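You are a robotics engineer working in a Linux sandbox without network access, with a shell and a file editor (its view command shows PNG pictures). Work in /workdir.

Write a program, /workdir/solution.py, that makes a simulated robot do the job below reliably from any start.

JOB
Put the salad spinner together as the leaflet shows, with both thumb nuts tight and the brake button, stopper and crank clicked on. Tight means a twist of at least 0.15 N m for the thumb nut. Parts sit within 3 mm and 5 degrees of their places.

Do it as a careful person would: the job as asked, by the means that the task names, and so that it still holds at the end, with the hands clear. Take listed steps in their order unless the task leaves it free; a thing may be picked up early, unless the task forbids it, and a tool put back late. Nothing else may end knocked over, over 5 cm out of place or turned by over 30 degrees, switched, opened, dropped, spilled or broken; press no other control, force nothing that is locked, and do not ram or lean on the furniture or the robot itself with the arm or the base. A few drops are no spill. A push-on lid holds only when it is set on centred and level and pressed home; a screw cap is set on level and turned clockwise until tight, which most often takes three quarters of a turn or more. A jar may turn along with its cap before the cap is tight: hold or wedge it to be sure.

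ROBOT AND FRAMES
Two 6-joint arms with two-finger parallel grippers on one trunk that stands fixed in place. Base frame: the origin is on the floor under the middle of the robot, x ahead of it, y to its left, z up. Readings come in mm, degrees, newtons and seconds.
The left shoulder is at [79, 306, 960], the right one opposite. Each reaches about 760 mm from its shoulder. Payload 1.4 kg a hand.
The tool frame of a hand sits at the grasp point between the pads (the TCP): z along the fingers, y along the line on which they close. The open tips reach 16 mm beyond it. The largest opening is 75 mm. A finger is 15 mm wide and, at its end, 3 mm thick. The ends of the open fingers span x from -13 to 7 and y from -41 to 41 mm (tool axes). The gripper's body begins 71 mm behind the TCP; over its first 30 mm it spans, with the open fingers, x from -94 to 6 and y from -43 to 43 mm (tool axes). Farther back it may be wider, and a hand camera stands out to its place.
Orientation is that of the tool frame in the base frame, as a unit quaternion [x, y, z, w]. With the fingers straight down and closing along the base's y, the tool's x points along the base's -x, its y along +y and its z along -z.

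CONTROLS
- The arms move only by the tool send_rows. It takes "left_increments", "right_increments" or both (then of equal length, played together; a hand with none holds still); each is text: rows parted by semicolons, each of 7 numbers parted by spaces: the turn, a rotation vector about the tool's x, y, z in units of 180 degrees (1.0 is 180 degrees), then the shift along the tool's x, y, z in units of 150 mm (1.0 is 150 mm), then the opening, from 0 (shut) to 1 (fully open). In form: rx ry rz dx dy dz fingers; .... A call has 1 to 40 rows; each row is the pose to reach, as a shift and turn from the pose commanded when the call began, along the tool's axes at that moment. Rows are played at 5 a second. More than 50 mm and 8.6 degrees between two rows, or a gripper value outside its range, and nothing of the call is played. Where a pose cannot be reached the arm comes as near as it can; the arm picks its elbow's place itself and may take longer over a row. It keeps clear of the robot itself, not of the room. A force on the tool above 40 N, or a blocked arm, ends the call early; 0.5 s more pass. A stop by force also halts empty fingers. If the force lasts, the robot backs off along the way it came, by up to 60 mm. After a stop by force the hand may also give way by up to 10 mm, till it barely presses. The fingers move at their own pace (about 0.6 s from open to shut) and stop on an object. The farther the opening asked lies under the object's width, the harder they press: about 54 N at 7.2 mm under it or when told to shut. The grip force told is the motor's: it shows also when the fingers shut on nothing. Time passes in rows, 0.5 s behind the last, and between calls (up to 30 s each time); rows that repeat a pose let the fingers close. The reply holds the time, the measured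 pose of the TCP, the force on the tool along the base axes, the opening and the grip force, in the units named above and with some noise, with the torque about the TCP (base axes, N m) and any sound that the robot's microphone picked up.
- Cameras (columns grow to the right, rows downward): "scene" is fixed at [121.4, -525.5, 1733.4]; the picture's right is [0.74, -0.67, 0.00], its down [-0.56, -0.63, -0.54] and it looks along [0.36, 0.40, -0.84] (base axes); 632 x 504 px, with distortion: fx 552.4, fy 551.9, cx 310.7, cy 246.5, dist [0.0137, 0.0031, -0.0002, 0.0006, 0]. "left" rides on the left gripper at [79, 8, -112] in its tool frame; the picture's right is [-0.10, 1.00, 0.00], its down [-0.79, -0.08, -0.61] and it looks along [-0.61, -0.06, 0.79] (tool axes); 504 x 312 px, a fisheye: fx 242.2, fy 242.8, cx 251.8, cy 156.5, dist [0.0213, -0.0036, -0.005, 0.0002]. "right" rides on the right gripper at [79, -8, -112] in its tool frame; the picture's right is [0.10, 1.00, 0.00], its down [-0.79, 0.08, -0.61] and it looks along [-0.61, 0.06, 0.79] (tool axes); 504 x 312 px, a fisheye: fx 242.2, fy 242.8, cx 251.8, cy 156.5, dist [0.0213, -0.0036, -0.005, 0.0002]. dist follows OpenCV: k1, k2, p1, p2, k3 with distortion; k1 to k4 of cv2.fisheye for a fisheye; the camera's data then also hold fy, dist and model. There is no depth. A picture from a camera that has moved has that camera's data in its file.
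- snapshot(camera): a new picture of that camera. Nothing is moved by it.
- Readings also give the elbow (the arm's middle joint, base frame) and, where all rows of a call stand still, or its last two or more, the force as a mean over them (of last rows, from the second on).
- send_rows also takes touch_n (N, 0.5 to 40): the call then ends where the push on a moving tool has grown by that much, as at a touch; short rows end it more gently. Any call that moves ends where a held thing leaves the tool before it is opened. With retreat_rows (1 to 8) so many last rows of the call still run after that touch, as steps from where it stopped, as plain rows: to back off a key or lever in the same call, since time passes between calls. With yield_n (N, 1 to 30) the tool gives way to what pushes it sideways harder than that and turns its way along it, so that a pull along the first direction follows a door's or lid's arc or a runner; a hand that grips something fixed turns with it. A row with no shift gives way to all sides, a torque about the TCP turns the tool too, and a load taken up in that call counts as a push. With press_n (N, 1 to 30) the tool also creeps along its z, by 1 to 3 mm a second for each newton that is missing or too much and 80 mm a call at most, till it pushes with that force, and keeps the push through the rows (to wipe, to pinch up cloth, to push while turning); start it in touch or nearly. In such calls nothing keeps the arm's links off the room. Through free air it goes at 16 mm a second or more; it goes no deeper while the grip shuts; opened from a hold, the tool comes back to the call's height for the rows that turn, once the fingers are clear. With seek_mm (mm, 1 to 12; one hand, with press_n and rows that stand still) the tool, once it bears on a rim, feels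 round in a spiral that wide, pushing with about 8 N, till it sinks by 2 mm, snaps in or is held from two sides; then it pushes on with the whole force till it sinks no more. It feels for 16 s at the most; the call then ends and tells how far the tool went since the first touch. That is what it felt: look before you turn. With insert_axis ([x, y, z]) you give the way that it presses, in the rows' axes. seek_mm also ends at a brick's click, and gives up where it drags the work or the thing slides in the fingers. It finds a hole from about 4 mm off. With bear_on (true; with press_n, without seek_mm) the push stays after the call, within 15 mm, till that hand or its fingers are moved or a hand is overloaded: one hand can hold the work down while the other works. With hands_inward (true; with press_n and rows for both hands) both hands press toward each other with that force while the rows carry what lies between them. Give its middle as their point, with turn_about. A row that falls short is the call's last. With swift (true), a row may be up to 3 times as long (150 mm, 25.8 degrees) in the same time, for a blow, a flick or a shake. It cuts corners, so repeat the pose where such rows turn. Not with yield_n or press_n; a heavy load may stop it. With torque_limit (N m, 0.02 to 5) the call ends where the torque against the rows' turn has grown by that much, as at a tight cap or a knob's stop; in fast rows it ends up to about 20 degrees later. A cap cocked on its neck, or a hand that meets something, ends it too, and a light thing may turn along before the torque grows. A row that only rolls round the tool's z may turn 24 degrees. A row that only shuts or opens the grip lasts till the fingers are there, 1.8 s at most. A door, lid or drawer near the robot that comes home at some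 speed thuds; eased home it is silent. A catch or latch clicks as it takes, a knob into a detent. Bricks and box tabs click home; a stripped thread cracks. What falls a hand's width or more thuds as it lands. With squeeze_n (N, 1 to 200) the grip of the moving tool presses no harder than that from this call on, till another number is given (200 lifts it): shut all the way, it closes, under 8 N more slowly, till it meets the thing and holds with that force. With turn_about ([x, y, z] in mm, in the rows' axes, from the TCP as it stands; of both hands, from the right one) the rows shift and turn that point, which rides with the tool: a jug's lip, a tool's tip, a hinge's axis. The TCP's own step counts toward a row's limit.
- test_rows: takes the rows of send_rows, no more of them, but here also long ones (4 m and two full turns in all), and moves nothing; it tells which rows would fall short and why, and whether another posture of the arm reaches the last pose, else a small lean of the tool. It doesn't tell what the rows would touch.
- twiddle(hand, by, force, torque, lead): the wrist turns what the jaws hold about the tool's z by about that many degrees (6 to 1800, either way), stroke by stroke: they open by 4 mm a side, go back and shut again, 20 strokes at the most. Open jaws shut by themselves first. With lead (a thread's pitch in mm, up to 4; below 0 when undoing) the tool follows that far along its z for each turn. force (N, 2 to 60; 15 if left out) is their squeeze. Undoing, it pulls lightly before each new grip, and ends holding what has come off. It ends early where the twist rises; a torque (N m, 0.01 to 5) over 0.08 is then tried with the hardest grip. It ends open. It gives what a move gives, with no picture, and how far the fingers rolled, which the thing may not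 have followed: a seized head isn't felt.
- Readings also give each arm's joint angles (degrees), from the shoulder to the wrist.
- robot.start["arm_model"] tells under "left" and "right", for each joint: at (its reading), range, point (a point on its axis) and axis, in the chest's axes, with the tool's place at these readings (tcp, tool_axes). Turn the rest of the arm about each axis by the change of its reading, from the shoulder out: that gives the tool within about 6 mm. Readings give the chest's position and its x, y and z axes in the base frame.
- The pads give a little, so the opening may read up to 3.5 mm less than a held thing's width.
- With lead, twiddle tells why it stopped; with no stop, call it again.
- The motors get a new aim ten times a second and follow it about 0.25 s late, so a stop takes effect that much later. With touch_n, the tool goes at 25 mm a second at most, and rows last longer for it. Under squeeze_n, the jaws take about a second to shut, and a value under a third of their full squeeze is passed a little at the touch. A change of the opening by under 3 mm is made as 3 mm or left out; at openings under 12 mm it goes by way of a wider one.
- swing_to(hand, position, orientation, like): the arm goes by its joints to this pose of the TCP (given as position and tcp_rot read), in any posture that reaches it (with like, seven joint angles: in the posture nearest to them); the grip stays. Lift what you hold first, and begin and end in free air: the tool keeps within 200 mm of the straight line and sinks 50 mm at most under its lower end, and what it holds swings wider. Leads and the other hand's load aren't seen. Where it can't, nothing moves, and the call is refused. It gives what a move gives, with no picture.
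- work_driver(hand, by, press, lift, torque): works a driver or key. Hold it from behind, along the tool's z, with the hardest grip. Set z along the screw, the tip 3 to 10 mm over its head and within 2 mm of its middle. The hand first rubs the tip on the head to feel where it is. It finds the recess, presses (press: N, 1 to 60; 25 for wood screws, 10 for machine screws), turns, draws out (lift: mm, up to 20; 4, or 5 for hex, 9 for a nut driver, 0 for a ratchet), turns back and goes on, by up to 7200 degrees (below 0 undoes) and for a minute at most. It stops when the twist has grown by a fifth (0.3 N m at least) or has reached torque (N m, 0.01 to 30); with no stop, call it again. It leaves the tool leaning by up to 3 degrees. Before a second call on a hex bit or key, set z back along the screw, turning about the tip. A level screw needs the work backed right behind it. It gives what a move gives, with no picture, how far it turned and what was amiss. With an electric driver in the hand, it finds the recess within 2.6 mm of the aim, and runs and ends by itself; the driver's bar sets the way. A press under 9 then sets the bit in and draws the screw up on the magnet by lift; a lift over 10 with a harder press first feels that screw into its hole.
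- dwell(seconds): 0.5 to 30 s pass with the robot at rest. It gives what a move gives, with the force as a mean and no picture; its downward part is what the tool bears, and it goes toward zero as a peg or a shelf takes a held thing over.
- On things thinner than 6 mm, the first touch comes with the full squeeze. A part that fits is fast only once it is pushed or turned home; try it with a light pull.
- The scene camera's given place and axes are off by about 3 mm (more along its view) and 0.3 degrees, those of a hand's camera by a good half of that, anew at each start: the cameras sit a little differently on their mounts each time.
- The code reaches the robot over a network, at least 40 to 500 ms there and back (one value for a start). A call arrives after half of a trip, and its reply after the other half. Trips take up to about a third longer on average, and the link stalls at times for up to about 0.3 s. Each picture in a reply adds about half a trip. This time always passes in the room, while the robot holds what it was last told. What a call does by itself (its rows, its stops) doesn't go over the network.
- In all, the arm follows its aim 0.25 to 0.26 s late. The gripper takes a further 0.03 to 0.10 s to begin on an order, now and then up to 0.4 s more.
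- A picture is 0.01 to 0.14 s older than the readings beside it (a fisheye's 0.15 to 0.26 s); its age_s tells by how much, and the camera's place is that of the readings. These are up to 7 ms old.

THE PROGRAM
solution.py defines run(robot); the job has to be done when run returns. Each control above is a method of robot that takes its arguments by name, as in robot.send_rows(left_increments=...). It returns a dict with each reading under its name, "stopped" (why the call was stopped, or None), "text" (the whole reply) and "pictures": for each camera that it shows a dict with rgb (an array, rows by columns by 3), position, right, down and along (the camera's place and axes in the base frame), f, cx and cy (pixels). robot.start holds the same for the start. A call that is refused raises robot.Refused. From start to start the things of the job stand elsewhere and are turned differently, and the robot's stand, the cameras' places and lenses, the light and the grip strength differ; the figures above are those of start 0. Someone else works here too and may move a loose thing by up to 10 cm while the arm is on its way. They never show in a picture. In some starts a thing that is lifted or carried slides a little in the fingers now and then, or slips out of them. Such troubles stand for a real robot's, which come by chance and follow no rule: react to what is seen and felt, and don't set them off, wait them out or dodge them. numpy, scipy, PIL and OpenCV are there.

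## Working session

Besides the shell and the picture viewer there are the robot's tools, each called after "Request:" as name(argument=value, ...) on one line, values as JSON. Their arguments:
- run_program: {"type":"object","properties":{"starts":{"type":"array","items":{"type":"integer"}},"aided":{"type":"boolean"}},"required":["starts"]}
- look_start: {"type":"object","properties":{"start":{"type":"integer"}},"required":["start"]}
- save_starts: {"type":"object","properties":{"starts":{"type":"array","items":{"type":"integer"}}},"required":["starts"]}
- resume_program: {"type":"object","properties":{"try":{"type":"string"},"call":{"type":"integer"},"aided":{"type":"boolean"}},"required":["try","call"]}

Start 0 reads:
time: 0.0
left_position: [300.4, 392.2, 974.3]
left_tcp_rot: [-0.005, 1.0, 0.002, -0.009]
left_force: [0.7, 0.8, -0.7]
left_ft_torque: [0.02, -0.03, 0.02]
left_finger_gap: 75.1
left_grip_force: 0.0
left_joint angles: [-17.8, 6.9, 0.0, 98.8, 75.4, 90.5, -17.1]
left_elbow: [108.9, 316.0, 1222.1]
right_position: [199.9, -515.0, 976.9]
right_tcp_rot: [0.006, 1.0, -0.004, 0.001]
right_force: [-0.4, 0.0, -0.6]
right_ft_torque: [0.0, -0.02, -0.01]
right_finger_gap: 75.1
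right_grip_force: 0.0
right_joint angles: [-49.4, 2.1, 0.0, 103.1, 74.4, 90.1, -48.7]
right_elbow: [79.0, -322.9, 1223.9]
chest position: [-0.0, -0.1, 960.1]
chest axes: [[1.0, 0.0, 0.0], [0.0, 1.0, 0.0], [0.0, 0.0, 1.0]]
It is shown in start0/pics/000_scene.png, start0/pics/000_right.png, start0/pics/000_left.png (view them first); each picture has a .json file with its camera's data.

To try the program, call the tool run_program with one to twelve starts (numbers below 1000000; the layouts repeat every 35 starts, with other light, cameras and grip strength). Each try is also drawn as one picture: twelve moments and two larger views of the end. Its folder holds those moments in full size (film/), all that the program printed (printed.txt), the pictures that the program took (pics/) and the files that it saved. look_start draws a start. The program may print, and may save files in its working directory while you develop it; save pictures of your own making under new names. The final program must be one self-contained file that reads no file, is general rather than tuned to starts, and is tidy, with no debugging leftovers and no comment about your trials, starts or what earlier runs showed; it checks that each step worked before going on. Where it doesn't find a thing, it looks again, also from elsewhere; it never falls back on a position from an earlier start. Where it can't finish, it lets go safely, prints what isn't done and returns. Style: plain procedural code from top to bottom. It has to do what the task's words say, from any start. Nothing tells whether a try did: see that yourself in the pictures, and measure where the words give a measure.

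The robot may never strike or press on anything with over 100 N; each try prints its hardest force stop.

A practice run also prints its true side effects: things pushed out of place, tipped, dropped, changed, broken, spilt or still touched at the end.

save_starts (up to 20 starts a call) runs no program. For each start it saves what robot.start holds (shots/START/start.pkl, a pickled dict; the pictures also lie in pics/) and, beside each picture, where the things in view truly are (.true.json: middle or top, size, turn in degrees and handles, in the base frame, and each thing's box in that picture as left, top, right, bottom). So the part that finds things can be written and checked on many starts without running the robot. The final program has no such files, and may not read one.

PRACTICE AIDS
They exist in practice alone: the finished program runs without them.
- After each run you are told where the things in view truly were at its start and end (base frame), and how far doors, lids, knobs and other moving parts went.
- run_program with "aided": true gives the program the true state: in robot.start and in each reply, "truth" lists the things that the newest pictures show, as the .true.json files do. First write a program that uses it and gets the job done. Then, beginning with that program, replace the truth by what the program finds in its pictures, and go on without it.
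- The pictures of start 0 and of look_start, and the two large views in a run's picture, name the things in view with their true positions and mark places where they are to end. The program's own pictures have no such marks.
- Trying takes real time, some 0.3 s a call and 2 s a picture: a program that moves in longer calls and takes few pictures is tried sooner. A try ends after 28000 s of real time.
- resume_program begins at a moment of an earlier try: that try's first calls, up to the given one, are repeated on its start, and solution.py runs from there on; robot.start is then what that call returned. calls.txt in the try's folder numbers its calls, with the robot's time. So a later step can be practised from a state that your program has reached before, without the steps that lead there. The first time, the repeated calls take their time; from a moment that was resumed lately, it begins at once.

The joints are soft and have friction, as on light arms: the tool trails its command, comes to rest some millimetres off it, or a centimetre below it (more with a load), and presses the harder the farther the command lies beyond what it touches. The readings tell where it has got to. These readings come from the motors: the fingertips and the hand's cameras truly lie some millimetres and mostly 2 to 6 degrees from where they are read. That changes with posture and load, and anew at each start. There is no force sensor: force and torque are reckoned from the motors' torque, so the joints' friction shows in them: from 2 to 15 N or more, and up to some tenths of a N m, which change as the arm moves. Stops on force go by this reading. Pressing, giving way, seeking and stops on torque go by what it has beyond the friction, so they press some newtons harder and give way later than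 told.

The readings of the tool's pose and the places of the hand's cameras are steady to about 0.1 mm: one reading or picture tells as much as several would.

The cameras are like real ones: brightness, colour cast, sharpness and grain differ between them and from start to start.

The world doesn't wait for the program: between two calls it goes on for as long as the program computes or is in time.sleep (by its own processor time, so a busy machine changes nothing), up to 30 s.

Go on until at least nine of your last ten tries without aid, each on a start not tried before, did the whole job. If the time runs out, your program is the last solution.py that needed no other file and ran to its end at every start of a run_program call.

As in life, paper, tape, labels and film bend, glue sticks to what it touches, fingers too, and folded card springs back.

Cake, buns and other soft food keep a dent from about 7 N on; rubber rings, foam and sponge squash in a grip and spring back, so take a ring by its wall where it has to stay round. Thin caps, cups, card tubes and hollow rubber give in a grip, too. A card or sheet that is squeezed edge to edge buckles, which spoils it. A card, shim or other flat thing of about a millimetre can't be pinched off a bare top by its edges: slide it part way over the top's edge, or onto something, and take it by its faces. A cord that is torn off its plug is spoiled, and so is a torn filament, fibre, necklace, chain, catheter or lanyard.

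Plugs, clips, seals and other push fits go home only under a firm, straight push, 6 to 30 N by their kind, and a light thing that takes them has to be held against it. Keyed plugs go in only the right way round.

```bash
cd /workdir; ls -laR . | head -50; cat start0/pics/*.json; nproc; free -g; python3 --version
```

```text
.:
total 16
drwxr-xr-x  4 agent agent 4096 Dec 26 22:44 .
drwxr-xr-x 22 root  root  4096 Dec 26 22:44 ..
drwxr-xr-x  2 agent agent 4096 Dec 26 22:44 pics
drwxr-xr-x  3 agent agent 4096 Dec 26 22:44 start0

./pics:
total 8
drwxr-xr-x 2 agent agent 4096 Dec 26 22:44 .
drwxr-xr-x 4 agent agent 4096 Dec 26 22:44 ..

./start0:
total 12
drwxr-xr-x 3 agent agent 4096 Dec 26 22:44 .
drwxr-xr-x 4 agent agent 4096 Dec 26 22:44 ..
drwxr-xr-x 2 agent agent 4096 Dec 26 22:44 pics

./start0/pics:
total 1000
drwxr-xr-x 2 agent agent   4096 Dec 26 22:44 .
drwxr-xr-x 3 agent agent   4096 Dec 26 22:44 ..
-rw-r--r-- 1 agent agent    274 Jan  1  1970 000_left.json
-rw-r--r-- 1 agent agent 246297 Jan  1  1970 000_left.png
-rw-r--r-- 1 agent agent    274 Jan  1  1970 000_right.json
-rw-r--r-- 1 agent agent 234197 Jan  1  1970 000_right.png
-rw-r--r-- 1 agent agent    274 Jan  1  1970 000_scene.json
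-rw-r--r-- 1 agent agent 512703 Jan  1  1970 000_scene.png
{"position": [224.3, 399.5, 1087.9], "right": [0.0855, 0.9964, -0.0008], "down": [0.7995, -0.0682, 0.5968], "along": [0.5945, -0.0517, -0.8024], "f": 242.2, "cx": 251.8, "cy": 156.5, "fy": 242.8, "dist": [0.0213, -0.0036, -0.005, 0.0002], "model": "fisheye", "age_s": 0.217}{"position": [120.2, -521.0, 1089.0], "right": [-0.0855, 0.9963, -0.0079], "down": [0.7863, 0.0724, 0.6135], "along": [0.6118, 0.0462, -0.7897], "f": 242.2, "cx": 251.8, "cy": 156.5, "fy": 242.8, "dist": [0.0213, -0.0036, -0.005, 0.0002], "model": "fisheye", "age_s": 0.187}{"position": [121.4, -525.5, 1733.4], "right": [0.745, -0.6671, 0.0], "down": [-0.5633, -0.6291, -0.5357], "along": [0.3573, 0.3991, -0.8444], "f": 552.4, "cx": 310.7, "cy": 246.5, "fy": 551.9, "dist": [0.0137, 0.0031, -0.0002, 0.0006, 0], "model": "radial", "age_s": 0.019}2
               total        used        free      shared  buff/cache   available
Mem:               3           0           3           0           0           3
Swap:              0           0           0
Python 3.13.15
```

View /workdir/start0/pics/000_scene.png

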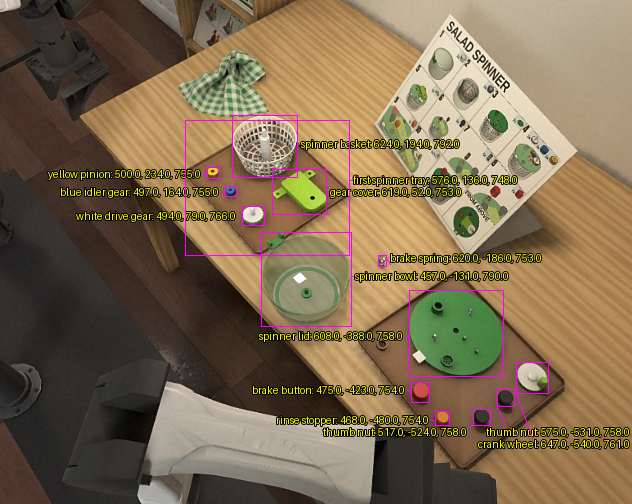

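View /workdir/start0/pics/000_right.png

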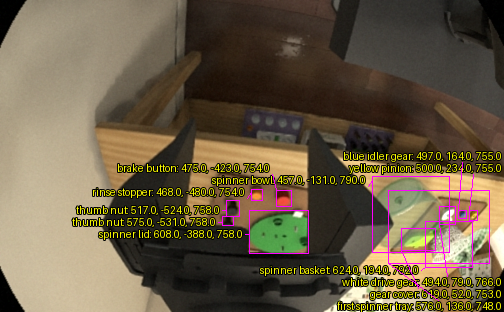

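View /workdir/start0/pics/000_left.png

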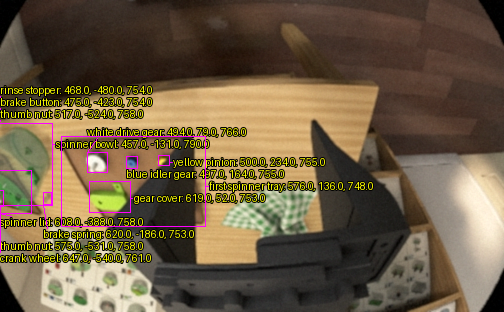

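Request:
save_starts(starts=[0,1,2,3,4,5,6,7,8,9,10,11,12,13,14,15,16,17,18,19])

```text
shots/0: start.pkl, pics/000_scene.true.json, pics/000_right.true.json, pics/000_left.true.json
shots/1: start.pkl, pics/000_scene.true.json, pics/000_right.true.json, pics/000_left.true.json
shots/2: start.pkl, pics/000_scene.true.json, pics/000_right.true.json, pics/000_left.true.json
shots/3: start.pkl, pics/000_scene.true.json, pics/000_right.true.json, pics/000_left.true.json
shots/4: start.pkl, pics/000_scene.true.json, pics/000_right.true.json, pics/000_left.true.json
shots/5: start.pkl, pics/000_scene.true.json, pics/000_right.true.json, pics/000_left.true.json
shots/6: start.pkl, pics/000_scene.true.json, pics/000_right.true.json, pics/000_left.true.json
shots/7: start.pkl, pics/000_scene.true.json, pics/000_right.true.json, pics/000_left.true.json
shots/8: start.pkl, pics/000_scene.true.json, pics/000_right.true.json, pics/000_left.true.json
shots/9: start.pkl, pics/000_scene.true.json, pics/000_right.true.json, pics/000_left.true.json
shots/10: start.pkl, pics/000_scene.true.json, pics/000_right.true.json, pics/000_left.true.json
shots/11: start.pkl, pics/000_scene.true.json, pics/000_right.true.json, pics/000_left.true.json
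shots/12: start.pkl, pics/000_scene.true.json, pics/000_right.true.json, pics/000_left.true.json
shots/13: start.pkl, pics/000_scene.true.json, pics/000_right.true.json, pics/000_left.true.json
shots/14: start.pkl, pics/000_scene.true.json, pics/000_right.true.json, pics/000_left.true.json
shots/15: start.pkl, pics/000_scene.true.json, pics/000_right.true.json, pics/000_left.true.json
shots/16: start.pkl, pics/000_scene.true.json, pics/000_right.true.json, pics/000_left.true.json
shots/17: start.pkl, pics/000_scene.true.json, pics/000_right.true.json, pics/000_left.true.json
shots/18: start.pkl, pics/000_scene.true.json, pics/000_right.true.json, pics/000_left.true.json
shots/19: start.pkl, pics/000_scene.true.json, pics/000_right.true.json, pics/000_left.true.json
```

```bash
cd /workdir; ls -R shots | head -30; cat shots/0/pics/*scene.true.json; pip list 2>/dev/null
```

```text
shots:
0
1
10
11
12
13
14
15
16
17
18
19
2
3
4
5
6
7
8
9

shots/0:
pics
start.pkl

shots/0/pics:
000_left.json
000_left.png
000_left.true.json
{"time_s": 0.0, "things": [{"name": "spinner bowl", "centre": [457.0, -131.0, 790.0], "size": [172.0, 184.0, 101.0], "yaw": 178.0, "tilt": 0, "foot_top_z": [740.0, 841.0], "box": [261, 232, 351, 326]}, {"name": "spinner basket", "centre": [624.0, 194.0, 792.0], "size": [144.0, 140.0, 95.0], "yaw": -92.0, "tilt": 0, "foot_top_z": [744.0, 839.0], "box": [232, 115, 297, 177]}, {"name": "spinner lid", "centre": [608.0, -388.0, 758.0], "size": [175.0, 188.0, 28.0], "yaw": -97.0, "tilt": 0, "foot_top_z": [744.0, 772.0], "box": [409, 290, 503, 376]}, {"name": "yellow pinion", "centre": [500.0, 234.0, 755.0], "size": [20.0, 23.0, 10.0], "yaw": -92.0, "tilt": 0, "foot_top_z": [750.0, 760.0], "box": [207, 167, 219, 178]}, {"name": "blue idler gear", "centre": [497.0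, 164.0, 755.0], "size": [19.0, 19.0, 10.0], "yaw": -92.0, "tilt": 0, "foot_top_z": [750.0, 760.0], "box": [225, 186, 236, 196]}, {"name": "white drive gear", "centre": [494.0, 79.0, 766.0], "size": [43.0, 43.0, 32.0], "yaw": -92.0, "tilt": 0, "foot_top_z": [750.0, 782.0], "box": [242, 206, 264, 225]}, {"name": "gear cover", "centre": [619.0, 52.0, 753.0], "size": [106.0, 112.0, 18.0], "yaw": -92.0, "tilt": 0, "foot_top_z": [744.0, 762.0], "box": [272, 169, 326, 214]}, {"name": "brake spring", "centre": [620.0, -186.0, 753.0], "size": [13.0, 13.0, 26.0], "yaw": 48.0, "tilt": 0, "foot_top_z": [740.0, 766.0], "box": [378, 255, 386, 266]}, {"name": "thumb nut", "centre": [575.0, -531.0, 758.0], "size": [25.0, 25.0, 28.0], "yaw": -97.0, "tilt": 0, "foot_top_z": [744.0, 772.0], "box": [497, 389, 514, 406]}, {"name": "thumb nut", "centre": [517.0, -524.0, 758.0], "size": [25.0, 25.0, 28.0], "yaw": -97.0, "tilt": 0, "foot_top_z": [744.0, 772.0], "box": [473, 409, 490, 425]}, {"name": "crank wheel", "centre": [647.0, -540.0, 761.0], "size": [52.0, 52.0, 35.0], "yaw": -97.0, "tilt": 0, "foot_top_z": [744.0, 779.0], "box": [516, 362, 548, 393]}, {"name": "brake button", "centre": [475.0, -423.0, 754.0], "size": [28.0, 27.0, 21.0], "yaw": -97.0, "tilt": 0, "foot_top_z": [744.0, 765.0], "box": [411, 382, 429, 402]}, {"name": "rinse stopper", "centre": [468.0, -480.0, 754.0], "size": [22.0, 22.0, 20.0], "yaw": -97.0, "tilt": 0, "foot_top_z": [744.0, 764.0], "box": [435, 411, 449, 425]}, {"name": "first spinner tray", "centre": [576.0, 136.0, 748.0], "size": [290.0, 260.0, 16.0], "yaw": -92.0, "tilt": 0, "foot_top_z": [740.0, 756.0], "box": [185, 120, 349, 255]}]}
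```

```bash
cd /workdir; python3 -c "
import pickle,numpy as np
d=pickle.load(open('shots/0/start.pkl','rb'))
for k,v in d.items():
    if k=='pictures':
        for c,p in v.items(): print(c,{a:(b.shape if hasattr(b,'shape') and b.ndim>1 else b) for a,b in p.items()})
    else: print(k,repr(v))
"; python3 -m pip list 2>/dev/null; python3 -c "
import cv2,scipy,numpy,PIL;print(cv2.__version__,scipy.__version__,numpy.__version__,PIL.__version__)"; which gcc g++ cc; python3 -c "import matplotlib"; python3 -c "import torch"; python3 -c "import sklearn"
```

```text
stopped None
text 'time: 0.0\nleft_position: [300.4, 392.2, 974.3]\nleft_tcp_rot: [-0.005, 1.0, 0.002, -0.009]\nleft_force: [0.7, 0.8, -0.7]\nleft_ft_torque: [0.02, -0.03, 0.02]\nleft_finger_gap: 75.1\nleft_grip_force: 0.0\nleft_joint angles: [-17.8, 6.9, 0.0, 98.8, 75.4, 90.5, -17.1]\nleft_elbow: [108.9, 316.0, 1222.1]\nright_position: [199.9, -515.0, 976.9]\nright_tcp_rot: [0.006, 1.0, -0.004, 0.001]\nright_force: [-0.4, 0.0, -0.6]\nright_ft_torque: [0.0, -0.02, -0.01]\nright_finger_gap: 75.1\nright_grip_force: 0.0\nright_joint angles: [-49.4, 2.1, 0.0, 103.1, 74.4, 90.1, -48.7]\nright_elbow: [79.0, -322.9, 1223.9]\nchest position: [-0.0, -0.1, 960.1]\nchest axes: [[1.0, 0.0, 0.0], [0.0, 1.0, 0.0], [0.0, 0.0, 1.0]]'
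time 0.0
left_position [300.4, 392.2, 974.3]
left_tcp_rot [-0.005, 1.0, 0.002, -0.009]
left_force [0.7, 0.8, -0.7]
left_ft_torque [0.02, -0.03, 0.02]
left_finger_gap 75.1
left_grip_force 0.0
left_joint angles [-17.8, 6.9, 0.0, 98.8, 75.4, 90.5, -17.1]
left_elbow [108.9, 316.0, 1222.1]
right_position [199.9, -515.0, 976.9]
right_tcp_rot [0.006, 1.0, -0.004, 0.001]
right_force [-0.4, 0.0, -0.6]
right_ft_torque [0.0, -0.02, -0.01]
right_finger_gap 75.1
right_grip_force 0.0
right_joint angles [-49.4, 2.1, 0.0, 103.1, 74.4, 90.1, -48.7]
right_elbow [79.0, -322.9, 1223.9]
chest position [-0.0, -0.1, 960.1]
chest axes [[1.0, 0.0, 0.0], [0.0, 1.0, 0.0], [0.0, 0.0, 1.0]]
scene {'position': array([ 121.4, -525.5, 1733.4]), 'right': array([ 0.745 , -0.6671,  0.    ]), 'down': array([-0.5633, -0.6291, -0.5357]), 'along': array([ 0.3573,  0.3991, -0.8444]), 'f': 552.4, 'cx': 310.7, 'cy': 246.5, 'fy': 551.9, 'dist': array([ 0.0137,  0.0031, -0.0002,  0.0006,  0.    ]), 'model': 'radial', 'age_s': 0.019, 'rgb': (504, 632, 3)}
right {'position': array([ 120.2, -521. , 1089. ]), 'right': array([-0.0855,  0.9963, -0.0079]), 'down': array([0.7863, 0.0724, 0.6135]), 'along': array([ 0.6118,  0.0462, -0.7897]), 'f': 242.2, 'cx': 251.8, 'cy': 156.5, 'fy': 242.8, 'dist': array([ 0.0213, -0.0036, -0.005 ,  0.0002]), 'model': 'fisheye', 'age_s': 0.187, 'rgb': (312, 504, 3)}
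left {'position': array([ 224.3,  399.5, 1087.9]), 'right': array([ 8.550e-02,  9.964e-01, -8.000e-04]), 'down': array([ 0.7995, -0.0682,  0.5968]), 'along': array([ 0.5945, -0.0517, -0.8024]), 'f': 242.2, 'cx': 251.8, 'cy': 156.5, 'fy': 242.8, 'dist': array([ 0.0213, -0.0036, -0.005 ,  0.0002]), 'model': 'fisheye', 'age_s': 0.217, 'rgb': (312, 504, 3)}
arm_model {'left': {'at': [-17.76, 6.85, 0.0, 98.81, 75.37, 90.48, -17.12], 'range': [[-148.0, 173.0], [-88.0, 118.0], [0.0, 0.0], [2.0, 175.0], [-88.0, 88.0], [2.0, 178.0], [-118.0, 118.0]], 'point': [[60.0, 300.0, -40.9], [79.1, 306.1, 0.0], [79.1, 306.1, 0.0], [109.0, 315.7, 262.1], [349.1, 392.6, 253.8], [385.5, 404.2, 179.1], [347.2, 392.3, 144.5]], 'axis': [[0.0, 0.0, -1.0], [-0.305, 0.9523, 0.0], [0.0, 0.0, 0.0], [-0.305, 0.9523, 0.0], [-0.305, 0.9523, 0.0], [0.9522, 0.305, -0.018], [0.0197, -0.0025, 0.9998]], 'slides': [False, False, False, False, False, False, False], 'tcp': [300.6, 392.1, 14.4], 'tool_axes': [[-0.9997, -0.0111, 0.0197], [-0.0111, 0.9999, 0.0027], [-0.0197, 0.0025, -0.9998]]}, 'right': {'at': [-49.44, 2.1, 0.0, 103.12, 74.43, 90.14, -48.7], 'range': [[-148.0, 173.0], [-88.0, 118.0], [0.0, 0.0], [2.0, 175.0], [-88.0, 88.0], [2.0, 178.0], [-118.0, 118.0]], 'point': [[60.0, -300.0, -40.9], [73.0, -315.2, 0.0], [73.0, -315.2, 0.0], [79.3, -322.5, 263.8], [243.3, -514.1, 257.4], [269.2, -544.5, 183.6], [243.6, -514.7, 148.1]], 'axis': [[0.0, 0.0, 1.0], [0.7597, 0.6502, 0.0], [0.0, 0.0, 0.0], [0.7597, 0.6502, 0.0], [0.7597, 0.6502, 0.0], [-0.6502, 0.7597, -0.0061], [0.0022, -0.0062, -1.0]], 'slides': [False, False, False, False, False, False, False], 'tcp': [199.9, -514.9, 17.0], 'tool_axes': [[-0.9999, 0.013, -0.0022], [0.013, 0.9999, -0.0062], [0.0022, -0.0062, -1.0]]}}
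4.12.0 1.16.1 2.3.5 12.3.0which: no gcc in (/usr/local/sbin:/usr/local/bin:/usr/sbin:/usr/bin:/sbin:/bin)
which: no g++ in (/usr/local/sbin:/usr/local/bin:/usr/sbin:/usr/bin:/sbin:/bin)
which: no cc in (/usr/local/sbin:/usr/local/bin:/usr/sbin:/usr/bin:/sbin:/bin)
Traceback (most recent call last):
  File "<string>", line 1, in <module>
    import matplotlib
ModuleNotFoundError: No module named 'matplotlib'
Traceback (most recent call last):
  File "<string>", line 1, in <module>
    import torch
ModuleNotFoundError: No module named 'torch'
Traceback (most recent call last):
  File "<string>", line 1, in <module>
    import sklearn
ModuleNotFoundError: No module named 'sklearn'
```

```bash
cd /workdir; python3 -c "
from PIL import Image
im=Image.open('shots/0/pics/000_scene.png'); print(im.size)
im.crop((360,0,580,260)).resize((1100,1300),Image.LANCZOS).save('/tmp/a.png')
W=Image.new('RGB',(632*3,504*2))
for i in range(6): W.paste(Image.open(f'shots/{i+1}/pics/000_scene.png'),(632*(i%3),504*(i//3)))
W.save('/tmp/b.png')
"
```

```text
(632, 504)
```

View /tmp/a.png

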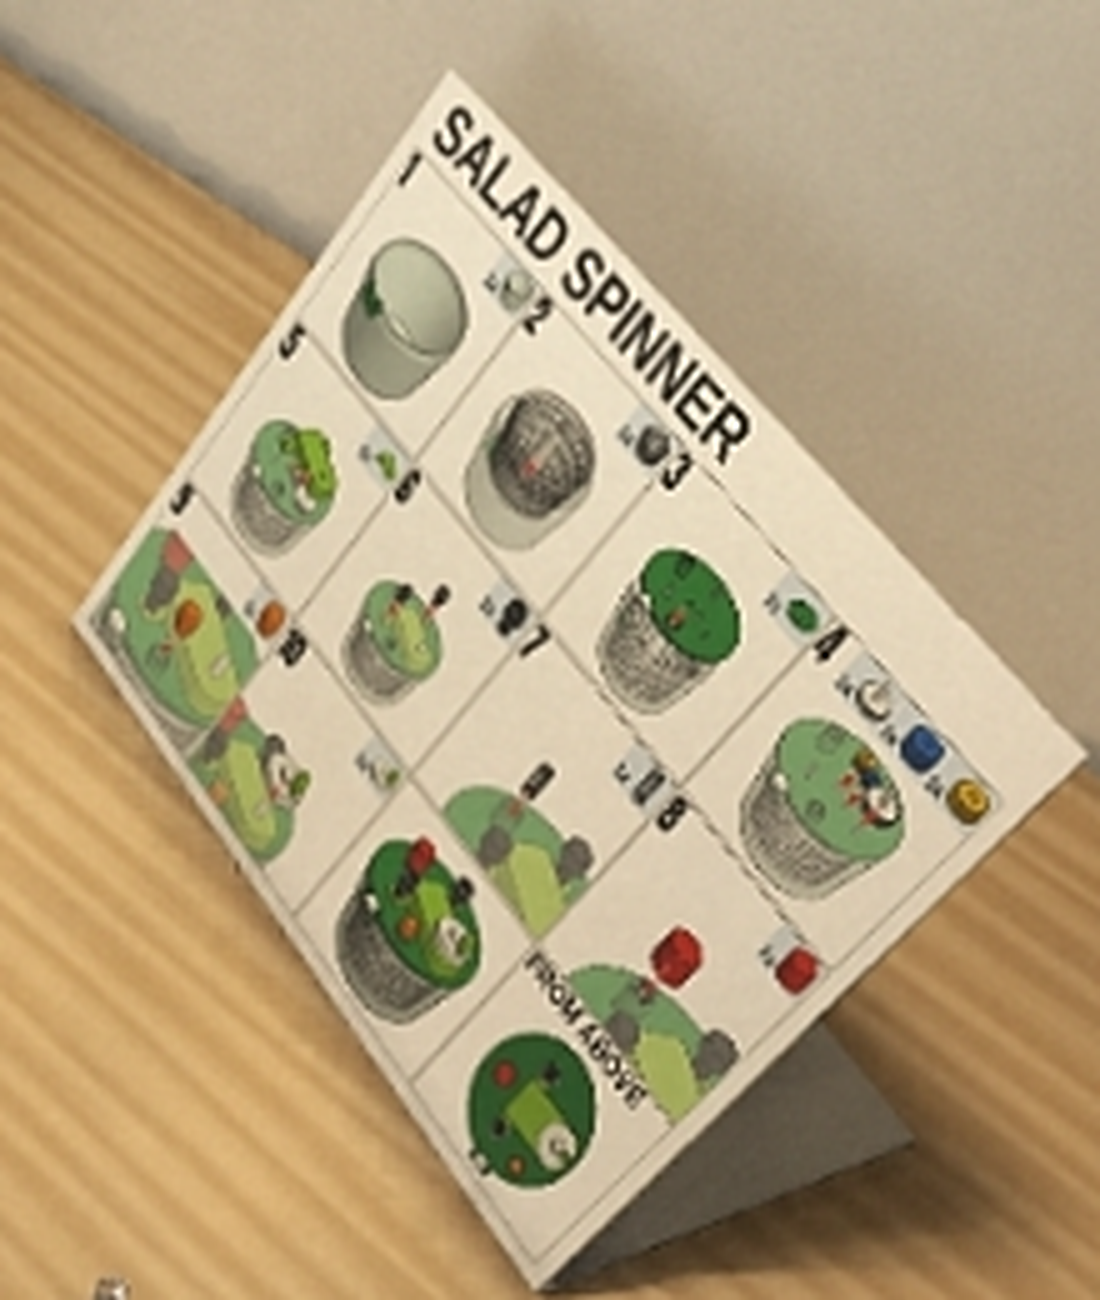

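View /tmp/b.png

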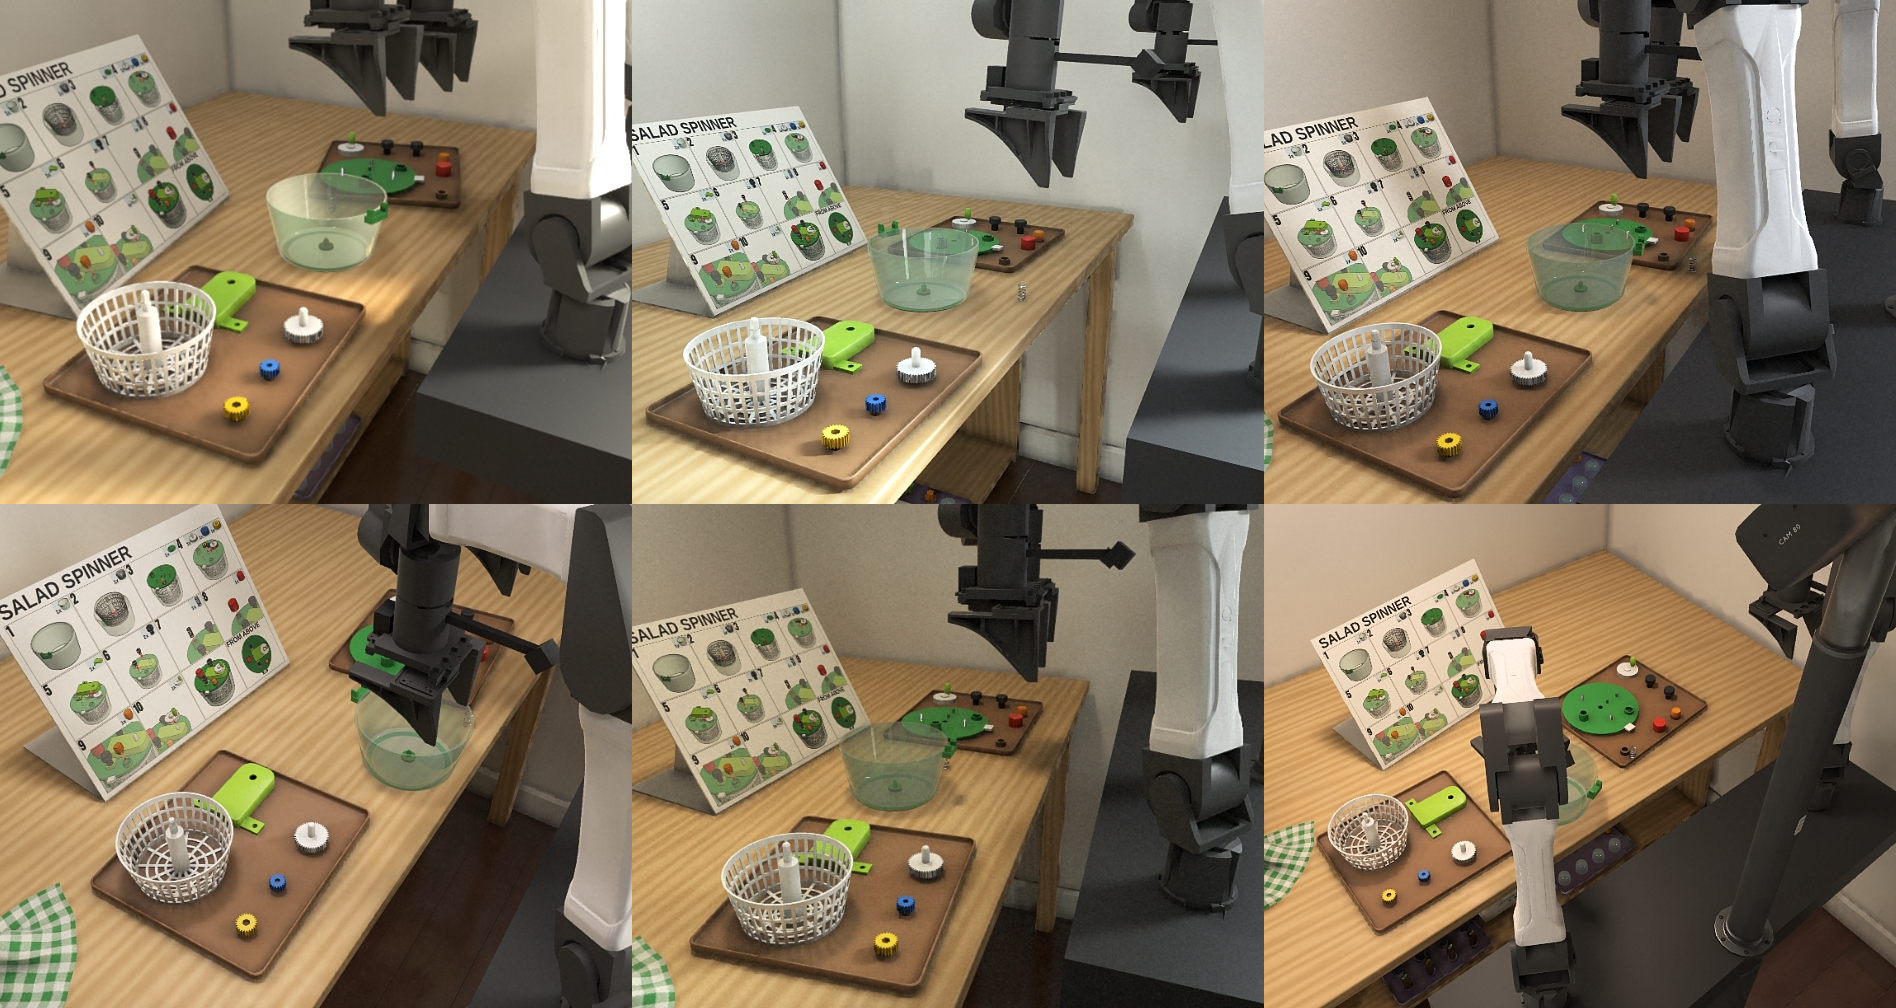

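Request:
save_starts(starts=[20,21,22,23,24,25,26,27,28,29,30,31,32,33,34,35,36,37,38,39])

```text
shots/20: start.pkl, pics/000_scene.true.json, pics/000_right.true.json, pics/000_left.true.json
shots/21: start.pkl, pics/000_scene.true.json, pics/000_right.true.json, pics/000_left.true.json
shots/22: start.pkl, pics/000_scene.true.json, pics/000_right.true.json, pics/000_left.true.json
shots/23: start.pkl, pics/000_scene.true.json, pics/000_right.true.json, pics/000_left.true.json
shots/24: start.pkl, pics/000_scene.true.json, pics/000_right.true.json, pics/000_left.true.json
shots/25: start.pkl, pics/000_scene.true.json, pics/000_right.true.json, pics/000_left.true.json
shots/26: start.pkl, pics/000_scene.true.json, pics/000_right.true.json, pics/000_left.true.json
shots/27: start.pkl, pics/000_scene.true.json, pics/000_right.true.json, pics/000_left.true.json
shots/28: start.pkl, pics/000_scene.true.json, pics/000_right.true.json, pics/000_left.true.json
shots/29: start.pkl, pics/000_scene.true.json, pics/000_right.true.json, pics/000_left.true.json
shots/30: start.pkl, pics/000_scene.true.json, pics/000_right.true.json, pics/000_left.true.json
shots/31: start.pkl, pics/000_scene.true.json, pics/000_right.true.json, pics/000_left.true.json
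shots/32: start.pkl, pics/000_scene.true.json, pics/000_right.true.json, pics/000_left.true.json
shots/33: start.pkl, pics/000_scene.true.json, pics/000_right.true.json, pics/000_left.true.json
shots/34: start.pkl, pics/000_scene.true.json, pics/000_right.true.json, pics/000_left.true.json
shots/35: start.pkl, pics/000_scene.true.json, pics/000_right.true.json, pics/000_left.true.json
shots/36: start.pkl, pics/000_scene.true.json, pics/000_right.true.json, pics/000_left.true.json
shots/37: start.pkl, pics/000_scene.true.json, pics/000_right.true.json, pics/000_left.true.json
shots/38: start.pkl, pics/000_scene.true.json, pics/000_right.true.json, pics/000_left.true.json
shots/39: start.pkl, pics/000_scene.true.json, pics/000_right.true.json, pics/000_left.true.json
```

```bash
cd /workdir; cat > tab.py <<'E'
import json,glob,pickle,numpy as np
for s in range(40):
    T={}
    for c in ('scene','left','right'):
        for t in json.load(open(f'shots/{s}/pics/000_{c}.true.json'))['things']:
            n=t['name']
            if n=='thumb nut' and n in T and T[n]['centre']!=t['centre']: n='nut2'
            T[n]=t
    d=pickle.load(open(f'shots/{s}/start.pkl','rb'))
    def f(n):
        if n not in T: return '-'
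        t=T[n]; return '%4d %4d %3d y%4d'%(*t['centre'],t['yaw'])+(' t%d'%t['tilt'] if t['tilt'] else '')
    print(s,'bowl',f('spinner bowl'),'|bask',f('spinner basket'),'|lid',f('spinner lid'),'|spr',f('brake spring'),'|cam',d['scene']['position'].round(),round(d['scene']['f']),d['left_position'],d['right_position'], [n for n in T if n not in ('spinner bowl','spinner basket','spinner lid','brake spring','yellow pinion','blue idler gear','white drive gear','gear cover','thumb nut','nut2','crank wheel','brake button','rinse stopper')])
E
python3 tab.py
```

```text
Traceback (most recent call last):
  File "/workdir/tab.py", line 13, in <module>
    print(s,'bowl',f('spinner bowl'),'|bask',f('spinner basket'),'|lid',f('spinner lid'),'|spr',f('brake spring'),'|cam',d['scene']['position'].round(),round(d['scene']['f']),d['left_position'],d['right_position'], [n for n in T if n not in ('spinner bowl','spinner basket','spinner lid','brake spring','yellow pinion','blue idler gear','white drive gear','gear cover','thumb nut','nut2','crank wheel','brake button','rinse stopper')])
                                                                                                                         ~^^^^^^^^^
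KeyError: 'scene'
```

```bash
cd /workdir; sed -i "s/d\['scene'\]/d['pictures']['scene']/g" tab.py; python3 tab.py
```

```text
0 bowl  457 -131 790 y 178 |bask  624  194 792 y -92 |lid  608 -388 758 y -97 |spr  620 -186 753 y  48 |cam [ 121. -526. 1733.] 552 [300.4, 392.2, 974.3] [199.9, -515.0, 976.9] ['first spinner tray']
1 bowl  429   49 790 y-107 |bask  477  388 792 y -87 |lid  484 -235 758 y -73 |spr  493  -90 753 y -99 |cam [  36.  852. 1209.] 687 [294.1, 157.4, 1018.5] [311.5, -113.8, 978.2] ['second spinner tray', 'first spinner tray']
2 bowl  561  -20 790 y  66 |bask  563  349 792 y -91 |lid  622 -284 758 y -92 |spr  413  -71 753 y-175 |cam [ 100.  837. 1113.] 662 [315.6, 108.4, 978.3] [249.8, -479.7, 1001.4] ['first spinner tray']
3 bowl  426  -79 790 y -74 |bask  496  295 792 y -90 |lid  491 -312 758 y -86 |spr  301 -245 753 y 167 |cam [  -8.  749. 1197.] 643 [268.9, 44.8, 1010.3] [329.9, -215.4, 977.8] ['second spinner tray', 'first spinner tray']
4 bowl  412  -34 790 y  86 |bask  561  309 792 y -87 |lid  541 -272 758 y -84 |spr  363 -158 753 y-103 |cam [ 125.  675. 1468.] 687 [313.1, 108.7, 978.5] [356.2, -229.9, 977.6] ['second spinner tray', 'first spinner tray']
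5 bowl  487   -5 790 y -89 |bask  484  327 792 y -86 |lid  500 -301 758 y -91 |spr  446 -120 753 y 105 |cam [ 128.  854. 1217.] 643 [252.6, 100.9, 1012.9] [292.8, -157.4, 976.3] ['second spinner tray', 'first spinner tray']
6 bowl  417    7 790 y -70 |bask  546  345 792 y -90 |lid  566 -237 758 y -84 |spr  416 -196 757 y  53 |cam [-312.  541. 1804.] 687 [309.3, 120.6, 978.7] [256.5, -473.8, 1008.7] ['first spinner tray', 'second spinner tray']
7 bowl  536  -24 790 y -91 |bask  529  322 792 y -94 |lid  524 -306 758 y -89 |spr  354  -94 753 y -55 |cam [ 246. -204. 1875.] 583 [278.3, 433.7, 975.1] [240.3, -486.3, 975.2] ['first spinner tray', 'second spinner tray']
8 bowl  524 -144 790 y -92 |bask  565  217 792 y -93 |lid  523 -374 758 y -90 |spr  390 -204 753 y  62 |cam [-2.000e+00 -1.790e+02  2.177e+03] 671 [301.0, 391.9, 974.7] [316.1, -235.2, 996.9] ['second spinner tray', 'first spinner tray', 'green napkin']
9 bowl  402 -107 790 y -85 |bask  442  225 792 y -92 |lid  416 -380 758 y -86 |spr  439 -225 753 y-116 |cam [  98.  735. 1230.] 687 [272.2, 16.3, 979.3] [279.8, -333.5, 976.8] ['second spinner tray', 'first spinner tray']
10 bowl  524   35 790 y 115 |bask  576  403 792 y -90 |lid  598 -206 758 y -85 |spr  400 -109 753 y -32 |cam [ 358. -560. 1699.] 507 [297.8, 149.8, 1012.2] [268.6, -457.2, 974.3] ['first spinner tray', 'second spinner tray']
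11 bowl  476  -17 790 y -88 |bask  491  320 792 y -93 |lid  500 -237 758 y -94 |spr  329  -84 753 y 144 |cam [  57. -116. 2178.] 687 [260.7, 74.7, 1016.1] [284.6, -172.4, 1016.8] ['second spinner tray', 'first spinner tray']
12 bowl  517   16 790 y-153 |bask  520  383 792 y -88 |lid  539 -249 758 y -87 |spr  355  -98 753 y-105 |cam [ 312.  940. 1346.] 591 [306.7, 127.6, 977.9] [260.7, -470.0, 974.1] ['first spinner tray', 'second spinner tray']
13 bowl  439  -28 790 y  17 |bask  432  330 792 y -88 |lid  449 -287 758 y -93 |spr  306 -211 757 y-120 |cam [ 449.  782. 1545.] 545 [261.8, 81.4, 1010.3] [280.7, -179.9, 1020.4] ['second spinner tray', 'first spinner tray']
14 bowl  555  -72 790 y -78 |bask  565  260 792 y -88 |lid  608 -370 758 y-101 |spr  447 -207 753 y -85 |cam [ 212.  724. 1406.] 626 [261.4, 71.3, 979.7] [336.7, -203.1, 976.4] ['first spinner tray', 'second spinner tray']
15 bowl  471   -9 790 y  90 |bask  516  328 792 y -89 |lid  518 -276 758 y -91 |spr  471 -146 753 y 140 |cam [-698. 1684. 1803.] 687 [309.3, 121.3, 978.5] [289.4, -166.2, 977.2] ['first spinner tray', 'second spinner tray']
16 bowl  411  -64 790 y -87 |bask  538  282 792 y -93 |lid  525 -320 758 y -90 |spr  586 -153 753 y 161 |cam [-693. 1612. 1764.] 687 [270.9, 32.2, 979.5] [324.7, -222.3, 977.8] ['second spinner tray', 'first spinner tray']
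17 bowl  371  -36 790 y -17 |bask  446  345 792 y -90 |lid  464 -277 758 y -88 |spr  278 -183 753 y-123 |cam [  79.  875. 1212.] 687 [260.4, 74.1, 979.7] [295.3, -154.7, 977.7] ['second spinner tray', 'first spinner tray']
18 bowl  427 -169 790 y 172 |bask  417  204 792 y -91 |lid  472 -394 758 y -92 |spr  288 -267 753 y  84 |cam [ 120.  746. 1219.] 687 [272.4, 8.3, 981.0] [333.9, -301.1, 1009.0] ['first spinner tray', 'second spinner tray', 'salad spinner leaflet']
19 bowl  478 -144 790 y -90 |bask  514  174 792 y -86 |lid  523 -454 758 y -88 |spr  377 -276 753 y-158 |cam [  89.  718. 1874.] 680 [273.0, 3.0, 980.0] [175.8, -527.4, 975.1] ['first spinner tray', 'second spinner tray']
20 bowl  447 -109 790 y  18 |bask  463  256 792 y -90 |lid  498 -388 758 y -95 |spr  299 -326 753 y  24 |cam [ -42.  386. 1626.] 594 [272.1, 26.4, 979.4] [321.1, -271.7, 977.7] ['second spinner tray', 'first spinner tray']
21 bowl  456  -85 790 y 165 |bask  496  245 792 y -90 |lid  494 -366 758 y -88 |spr  461 -223 753 y-150 |cam [ 394.  704. 1477.] 588 [272.9, 4.9, 980.8] [324.7, -224.9, 977.7] ['second spinner tray', 'first spinner tray']
22 bowl  533   -6 790 y 102 |bask  614  335 792 y -91 |lid  581 -288 758 y -88 |spr  409 -213 753 y  66 |cam [ 273. -103. 1883.] 497 [275.0, 443.2, 975.1] [248.7, -480.3, 975.1] ['second spinner tray', 'first spinner tray']
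23 bowl  471   -5 790 y -84 |bask  516  315 792 y -89 |lid  511 -268 758 y -98 |spr  515 -124 753 y   5 |cam [ 145.  816. 1156.] 687 [304.9, 132.9, 977.0] [306.1, -133.7, 1002.1] ['first spinner tray', 'second spinner tray']
24 bowl  406   -7 790 y  -7 |bask  475  345 792 y -86 |lid  521 -274 758 y-103 |spr  303 -177 753 y-122 |cam [  20.    4. 1489.] 256 [304.8, 131.5, 1009.1] [248.7, -107.8, 1023.0] ['first spinner tray', 'second spinner tray']
25 bowl  536  -18 790 y -97 |bask  560  363 792 y -88 |lid  611 -267 758 y -97 |spr  454 -189 753 y -68 |cam [ 425. -576. 1725.] 493 [315.8, 101.9, 978.9] [253.9, -473.9, 974.6] ['first spinner tray', 'second spinner tray']
26 bowl  430 -146 790 y -87 |bask  411  236 792 y -88 |lid  438 -375 758 y -84 |spr  254 -222 753 y  33 |cam [-152.  653. 1190.] 687 [269.4, -13.2, 978.5] [323.0, -323.0, 977.1] ['second spinner tray', 'first spinner tray']
27 bowl  580   41 790 y  83 |bask  572  397 792 y -88 |lid  601 -240 758 y -90 |spr  450  -20 753 y -94 |cam [ 115.  190. 2197.] 644 [303.7, 134.2, 978.4] [267.4, -461.8, 976.4] ['first spinner tray', 'second spinner tray']
28 bowl  514   54 790 y -89 |bask  556  369 792 y -90 |lid  542 -197 758 y -83 |spr  368  -60 753 y 108 |cam [ 170.  916. 1841.] 687 [260.5, 470.2, 993.7] [267.6, -456.6, 1023.8] ['first spinner tray', 'second spinner tray']
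29 bowl  408 -146 790 y  65 |bask  469  197 792 y -90 |lid  480 -395 758 y -78 |spr - |cam [-214.  560. 1804.] 687 [272.7, 1.8, 980.9] [177.0, -529.3, 1023.1] ['first spinner tray', 'second spinner tray']
30 bowl  372  -15 790 y-113 |bask  489  340 792 y -88 |lid  504 -268 758 y -81 |spr  551  -81 753 y -74 |cam [ 215.  898. 1148.] 648 [262.1, 79.3, 1009.8] [286.1, -171.7, 1001.0] ['second spinner tray', 'first spinner tray']
31 bowl  598   43 790 y  76 |bask  583  399 792 y -89 |lid  597 -210 758 y -76 |spr  422  -35 753 y  81 |cam [ 127.  981. 1750.] 687 [260.6, 469.8, 974.0] [264.7, -457.0, 974.0] ['first spinner tray', 'second spinner tray']
32 bowl  466  -53 790 y   0 |bask  546  295 792 y -90 |lid  513 -333 758 y -79 |spr  434 -194 753 y  -1 |cam [  13.  805. 1109.] 687 [287.2, 418.3, 975.5] [314.8, -237.1, 977.3] ['second spinner tray', 'first spinner tray']
33 bowl  386  -59 790 y -95 |bask  460  267 792 y -91 |lid  449 -284 758 y -85 |spr  257 -209 753 y-109 |cam [  -6.  765. 1065.] 687 [266.6, 59.7, 978.4] [308.2, -245.8, 976.7] ['second spinner tray', 'first spinner tray']
34 bowl  464   -1 790 y 112 |bask  568  343 792 y -92 |lid  586 -247 758 y -91 |spr  438 -212 757 y -48 |cam [  62.  875. 1143.] 687 [317.3, 110.8, 977.6] [255.5, -476.1, 1015.3] ['first spinner tray', 'second spinner tray']
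35 bowl  457 -131 790 y 178 |bask  624  194 792 y -92 |lid  608 -388 758 y -97 |spr  620 -186 753 y  48 |cam [ 424.  684. 1563.] 580 [300.6, 391.8, 976.1] [200.1, -515.5, 977.1] ['first spinner tray']
36 bowl  429   49 790 y-107 |bask  477  388 792 y -87 |lid  484 -235 758 y -73 |spr  493  -90 753 y -99 |cam [  25. -433. 1686.] 514 [262.5, 462.0, 978.1] [312.5, -115.2, 978.1] ['first spinner tray', 'second spinner tray', 'green napkin']
37 bowl  561  -20 790 y  66 |bask  562  349 792 y -91 |lid  622 -283 758 y -92 |spr  413  -71 753 y-175 |cam [ 319. -296. 1849.] 643 [259.2, 82.7, 1006.5] [250.3, -479.6, 981.3] ['first spinner tray', 'second spinner tray']
38 bowl  426  -79 790 y -74 |bask  496  295 792 y -90 |lid  491 -312 758 y -86 |spr  301 -245 753 y 167 |cam [   4.  767. 1158.] 662 [264.3, 59.9, 980.3] [337.4, -294.1, 977.5] ['second spinner tray', 'first spinner tray']
39 bowl  412  -34 790 y  86 |bask  561  309 792 y -87 |lid  541 -272 758 y -84 |spr  363 -158 753 y-103 |cam [  69. -175. 2178.] 687 [282.8, 434.4, 976.3] [295.4, -153.7, 977.2] ['second spinner tray', 'first spinner tray']
```

Request:
look_start(start=4)

```text
time: 0.0
left_position: [313.1, 108.7, 978.5]
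left_tcp_rot: [0.006, 1.0, -0.006, -0.003]
left_force: [0.9, 0.0, 1.0]
left_ft_torque: [0.0, 0.0, 0.01]
left_finger_gap: 75.0
left_grip_force: 0.1
left_joint angles: [32.5, 17.9, 0.0, 84.3, 77.8, 89.3, 31.8]
left_elbow: [144.8, 246.0, 1211.0]
right_position: [356.2, -229.9, 977.6]
right_tcp_rot: [-0.003, 1.0, 0.006, -0.001]
right_force: [0.0, -0.4, -0.4]
right_ft_torque: [0.02, 0.0, -0.04]
right_finger_gap: 75.0
right_grip_force: 0.1
right_joint angles: [11.3, 16.5, 0.0, 86.2, 77.3, 89.3, 11.0]
right_elbow: [152.8, -280.9, 1212.9]
chest position: [0.1, 0.2, 959.9]
chest axes: [[1.0, 0.0, 0.0], [0.0, 1.0, 0.0], [0.0, 0.0, 1.0]]
pictures: runs/003_start4/pics/000_scene.png, runs/003_start4/pics/000_right.png, runs/003_start4/pics/000_left.png
```

```bash
cd /workdir; python3 -c "
from PIL import Image
W=Image.new('RGB',(632*3,504*3))
for i,s in enumerate([7,8,13,15,20,24,26,29,33]): W.paste(Image.open(f'shots/{s}/pics/000_scene.png'),(632*(i%3),504*(i//3)))
W.save('/tmp/b.png')
"
```

```text
(no output)
```

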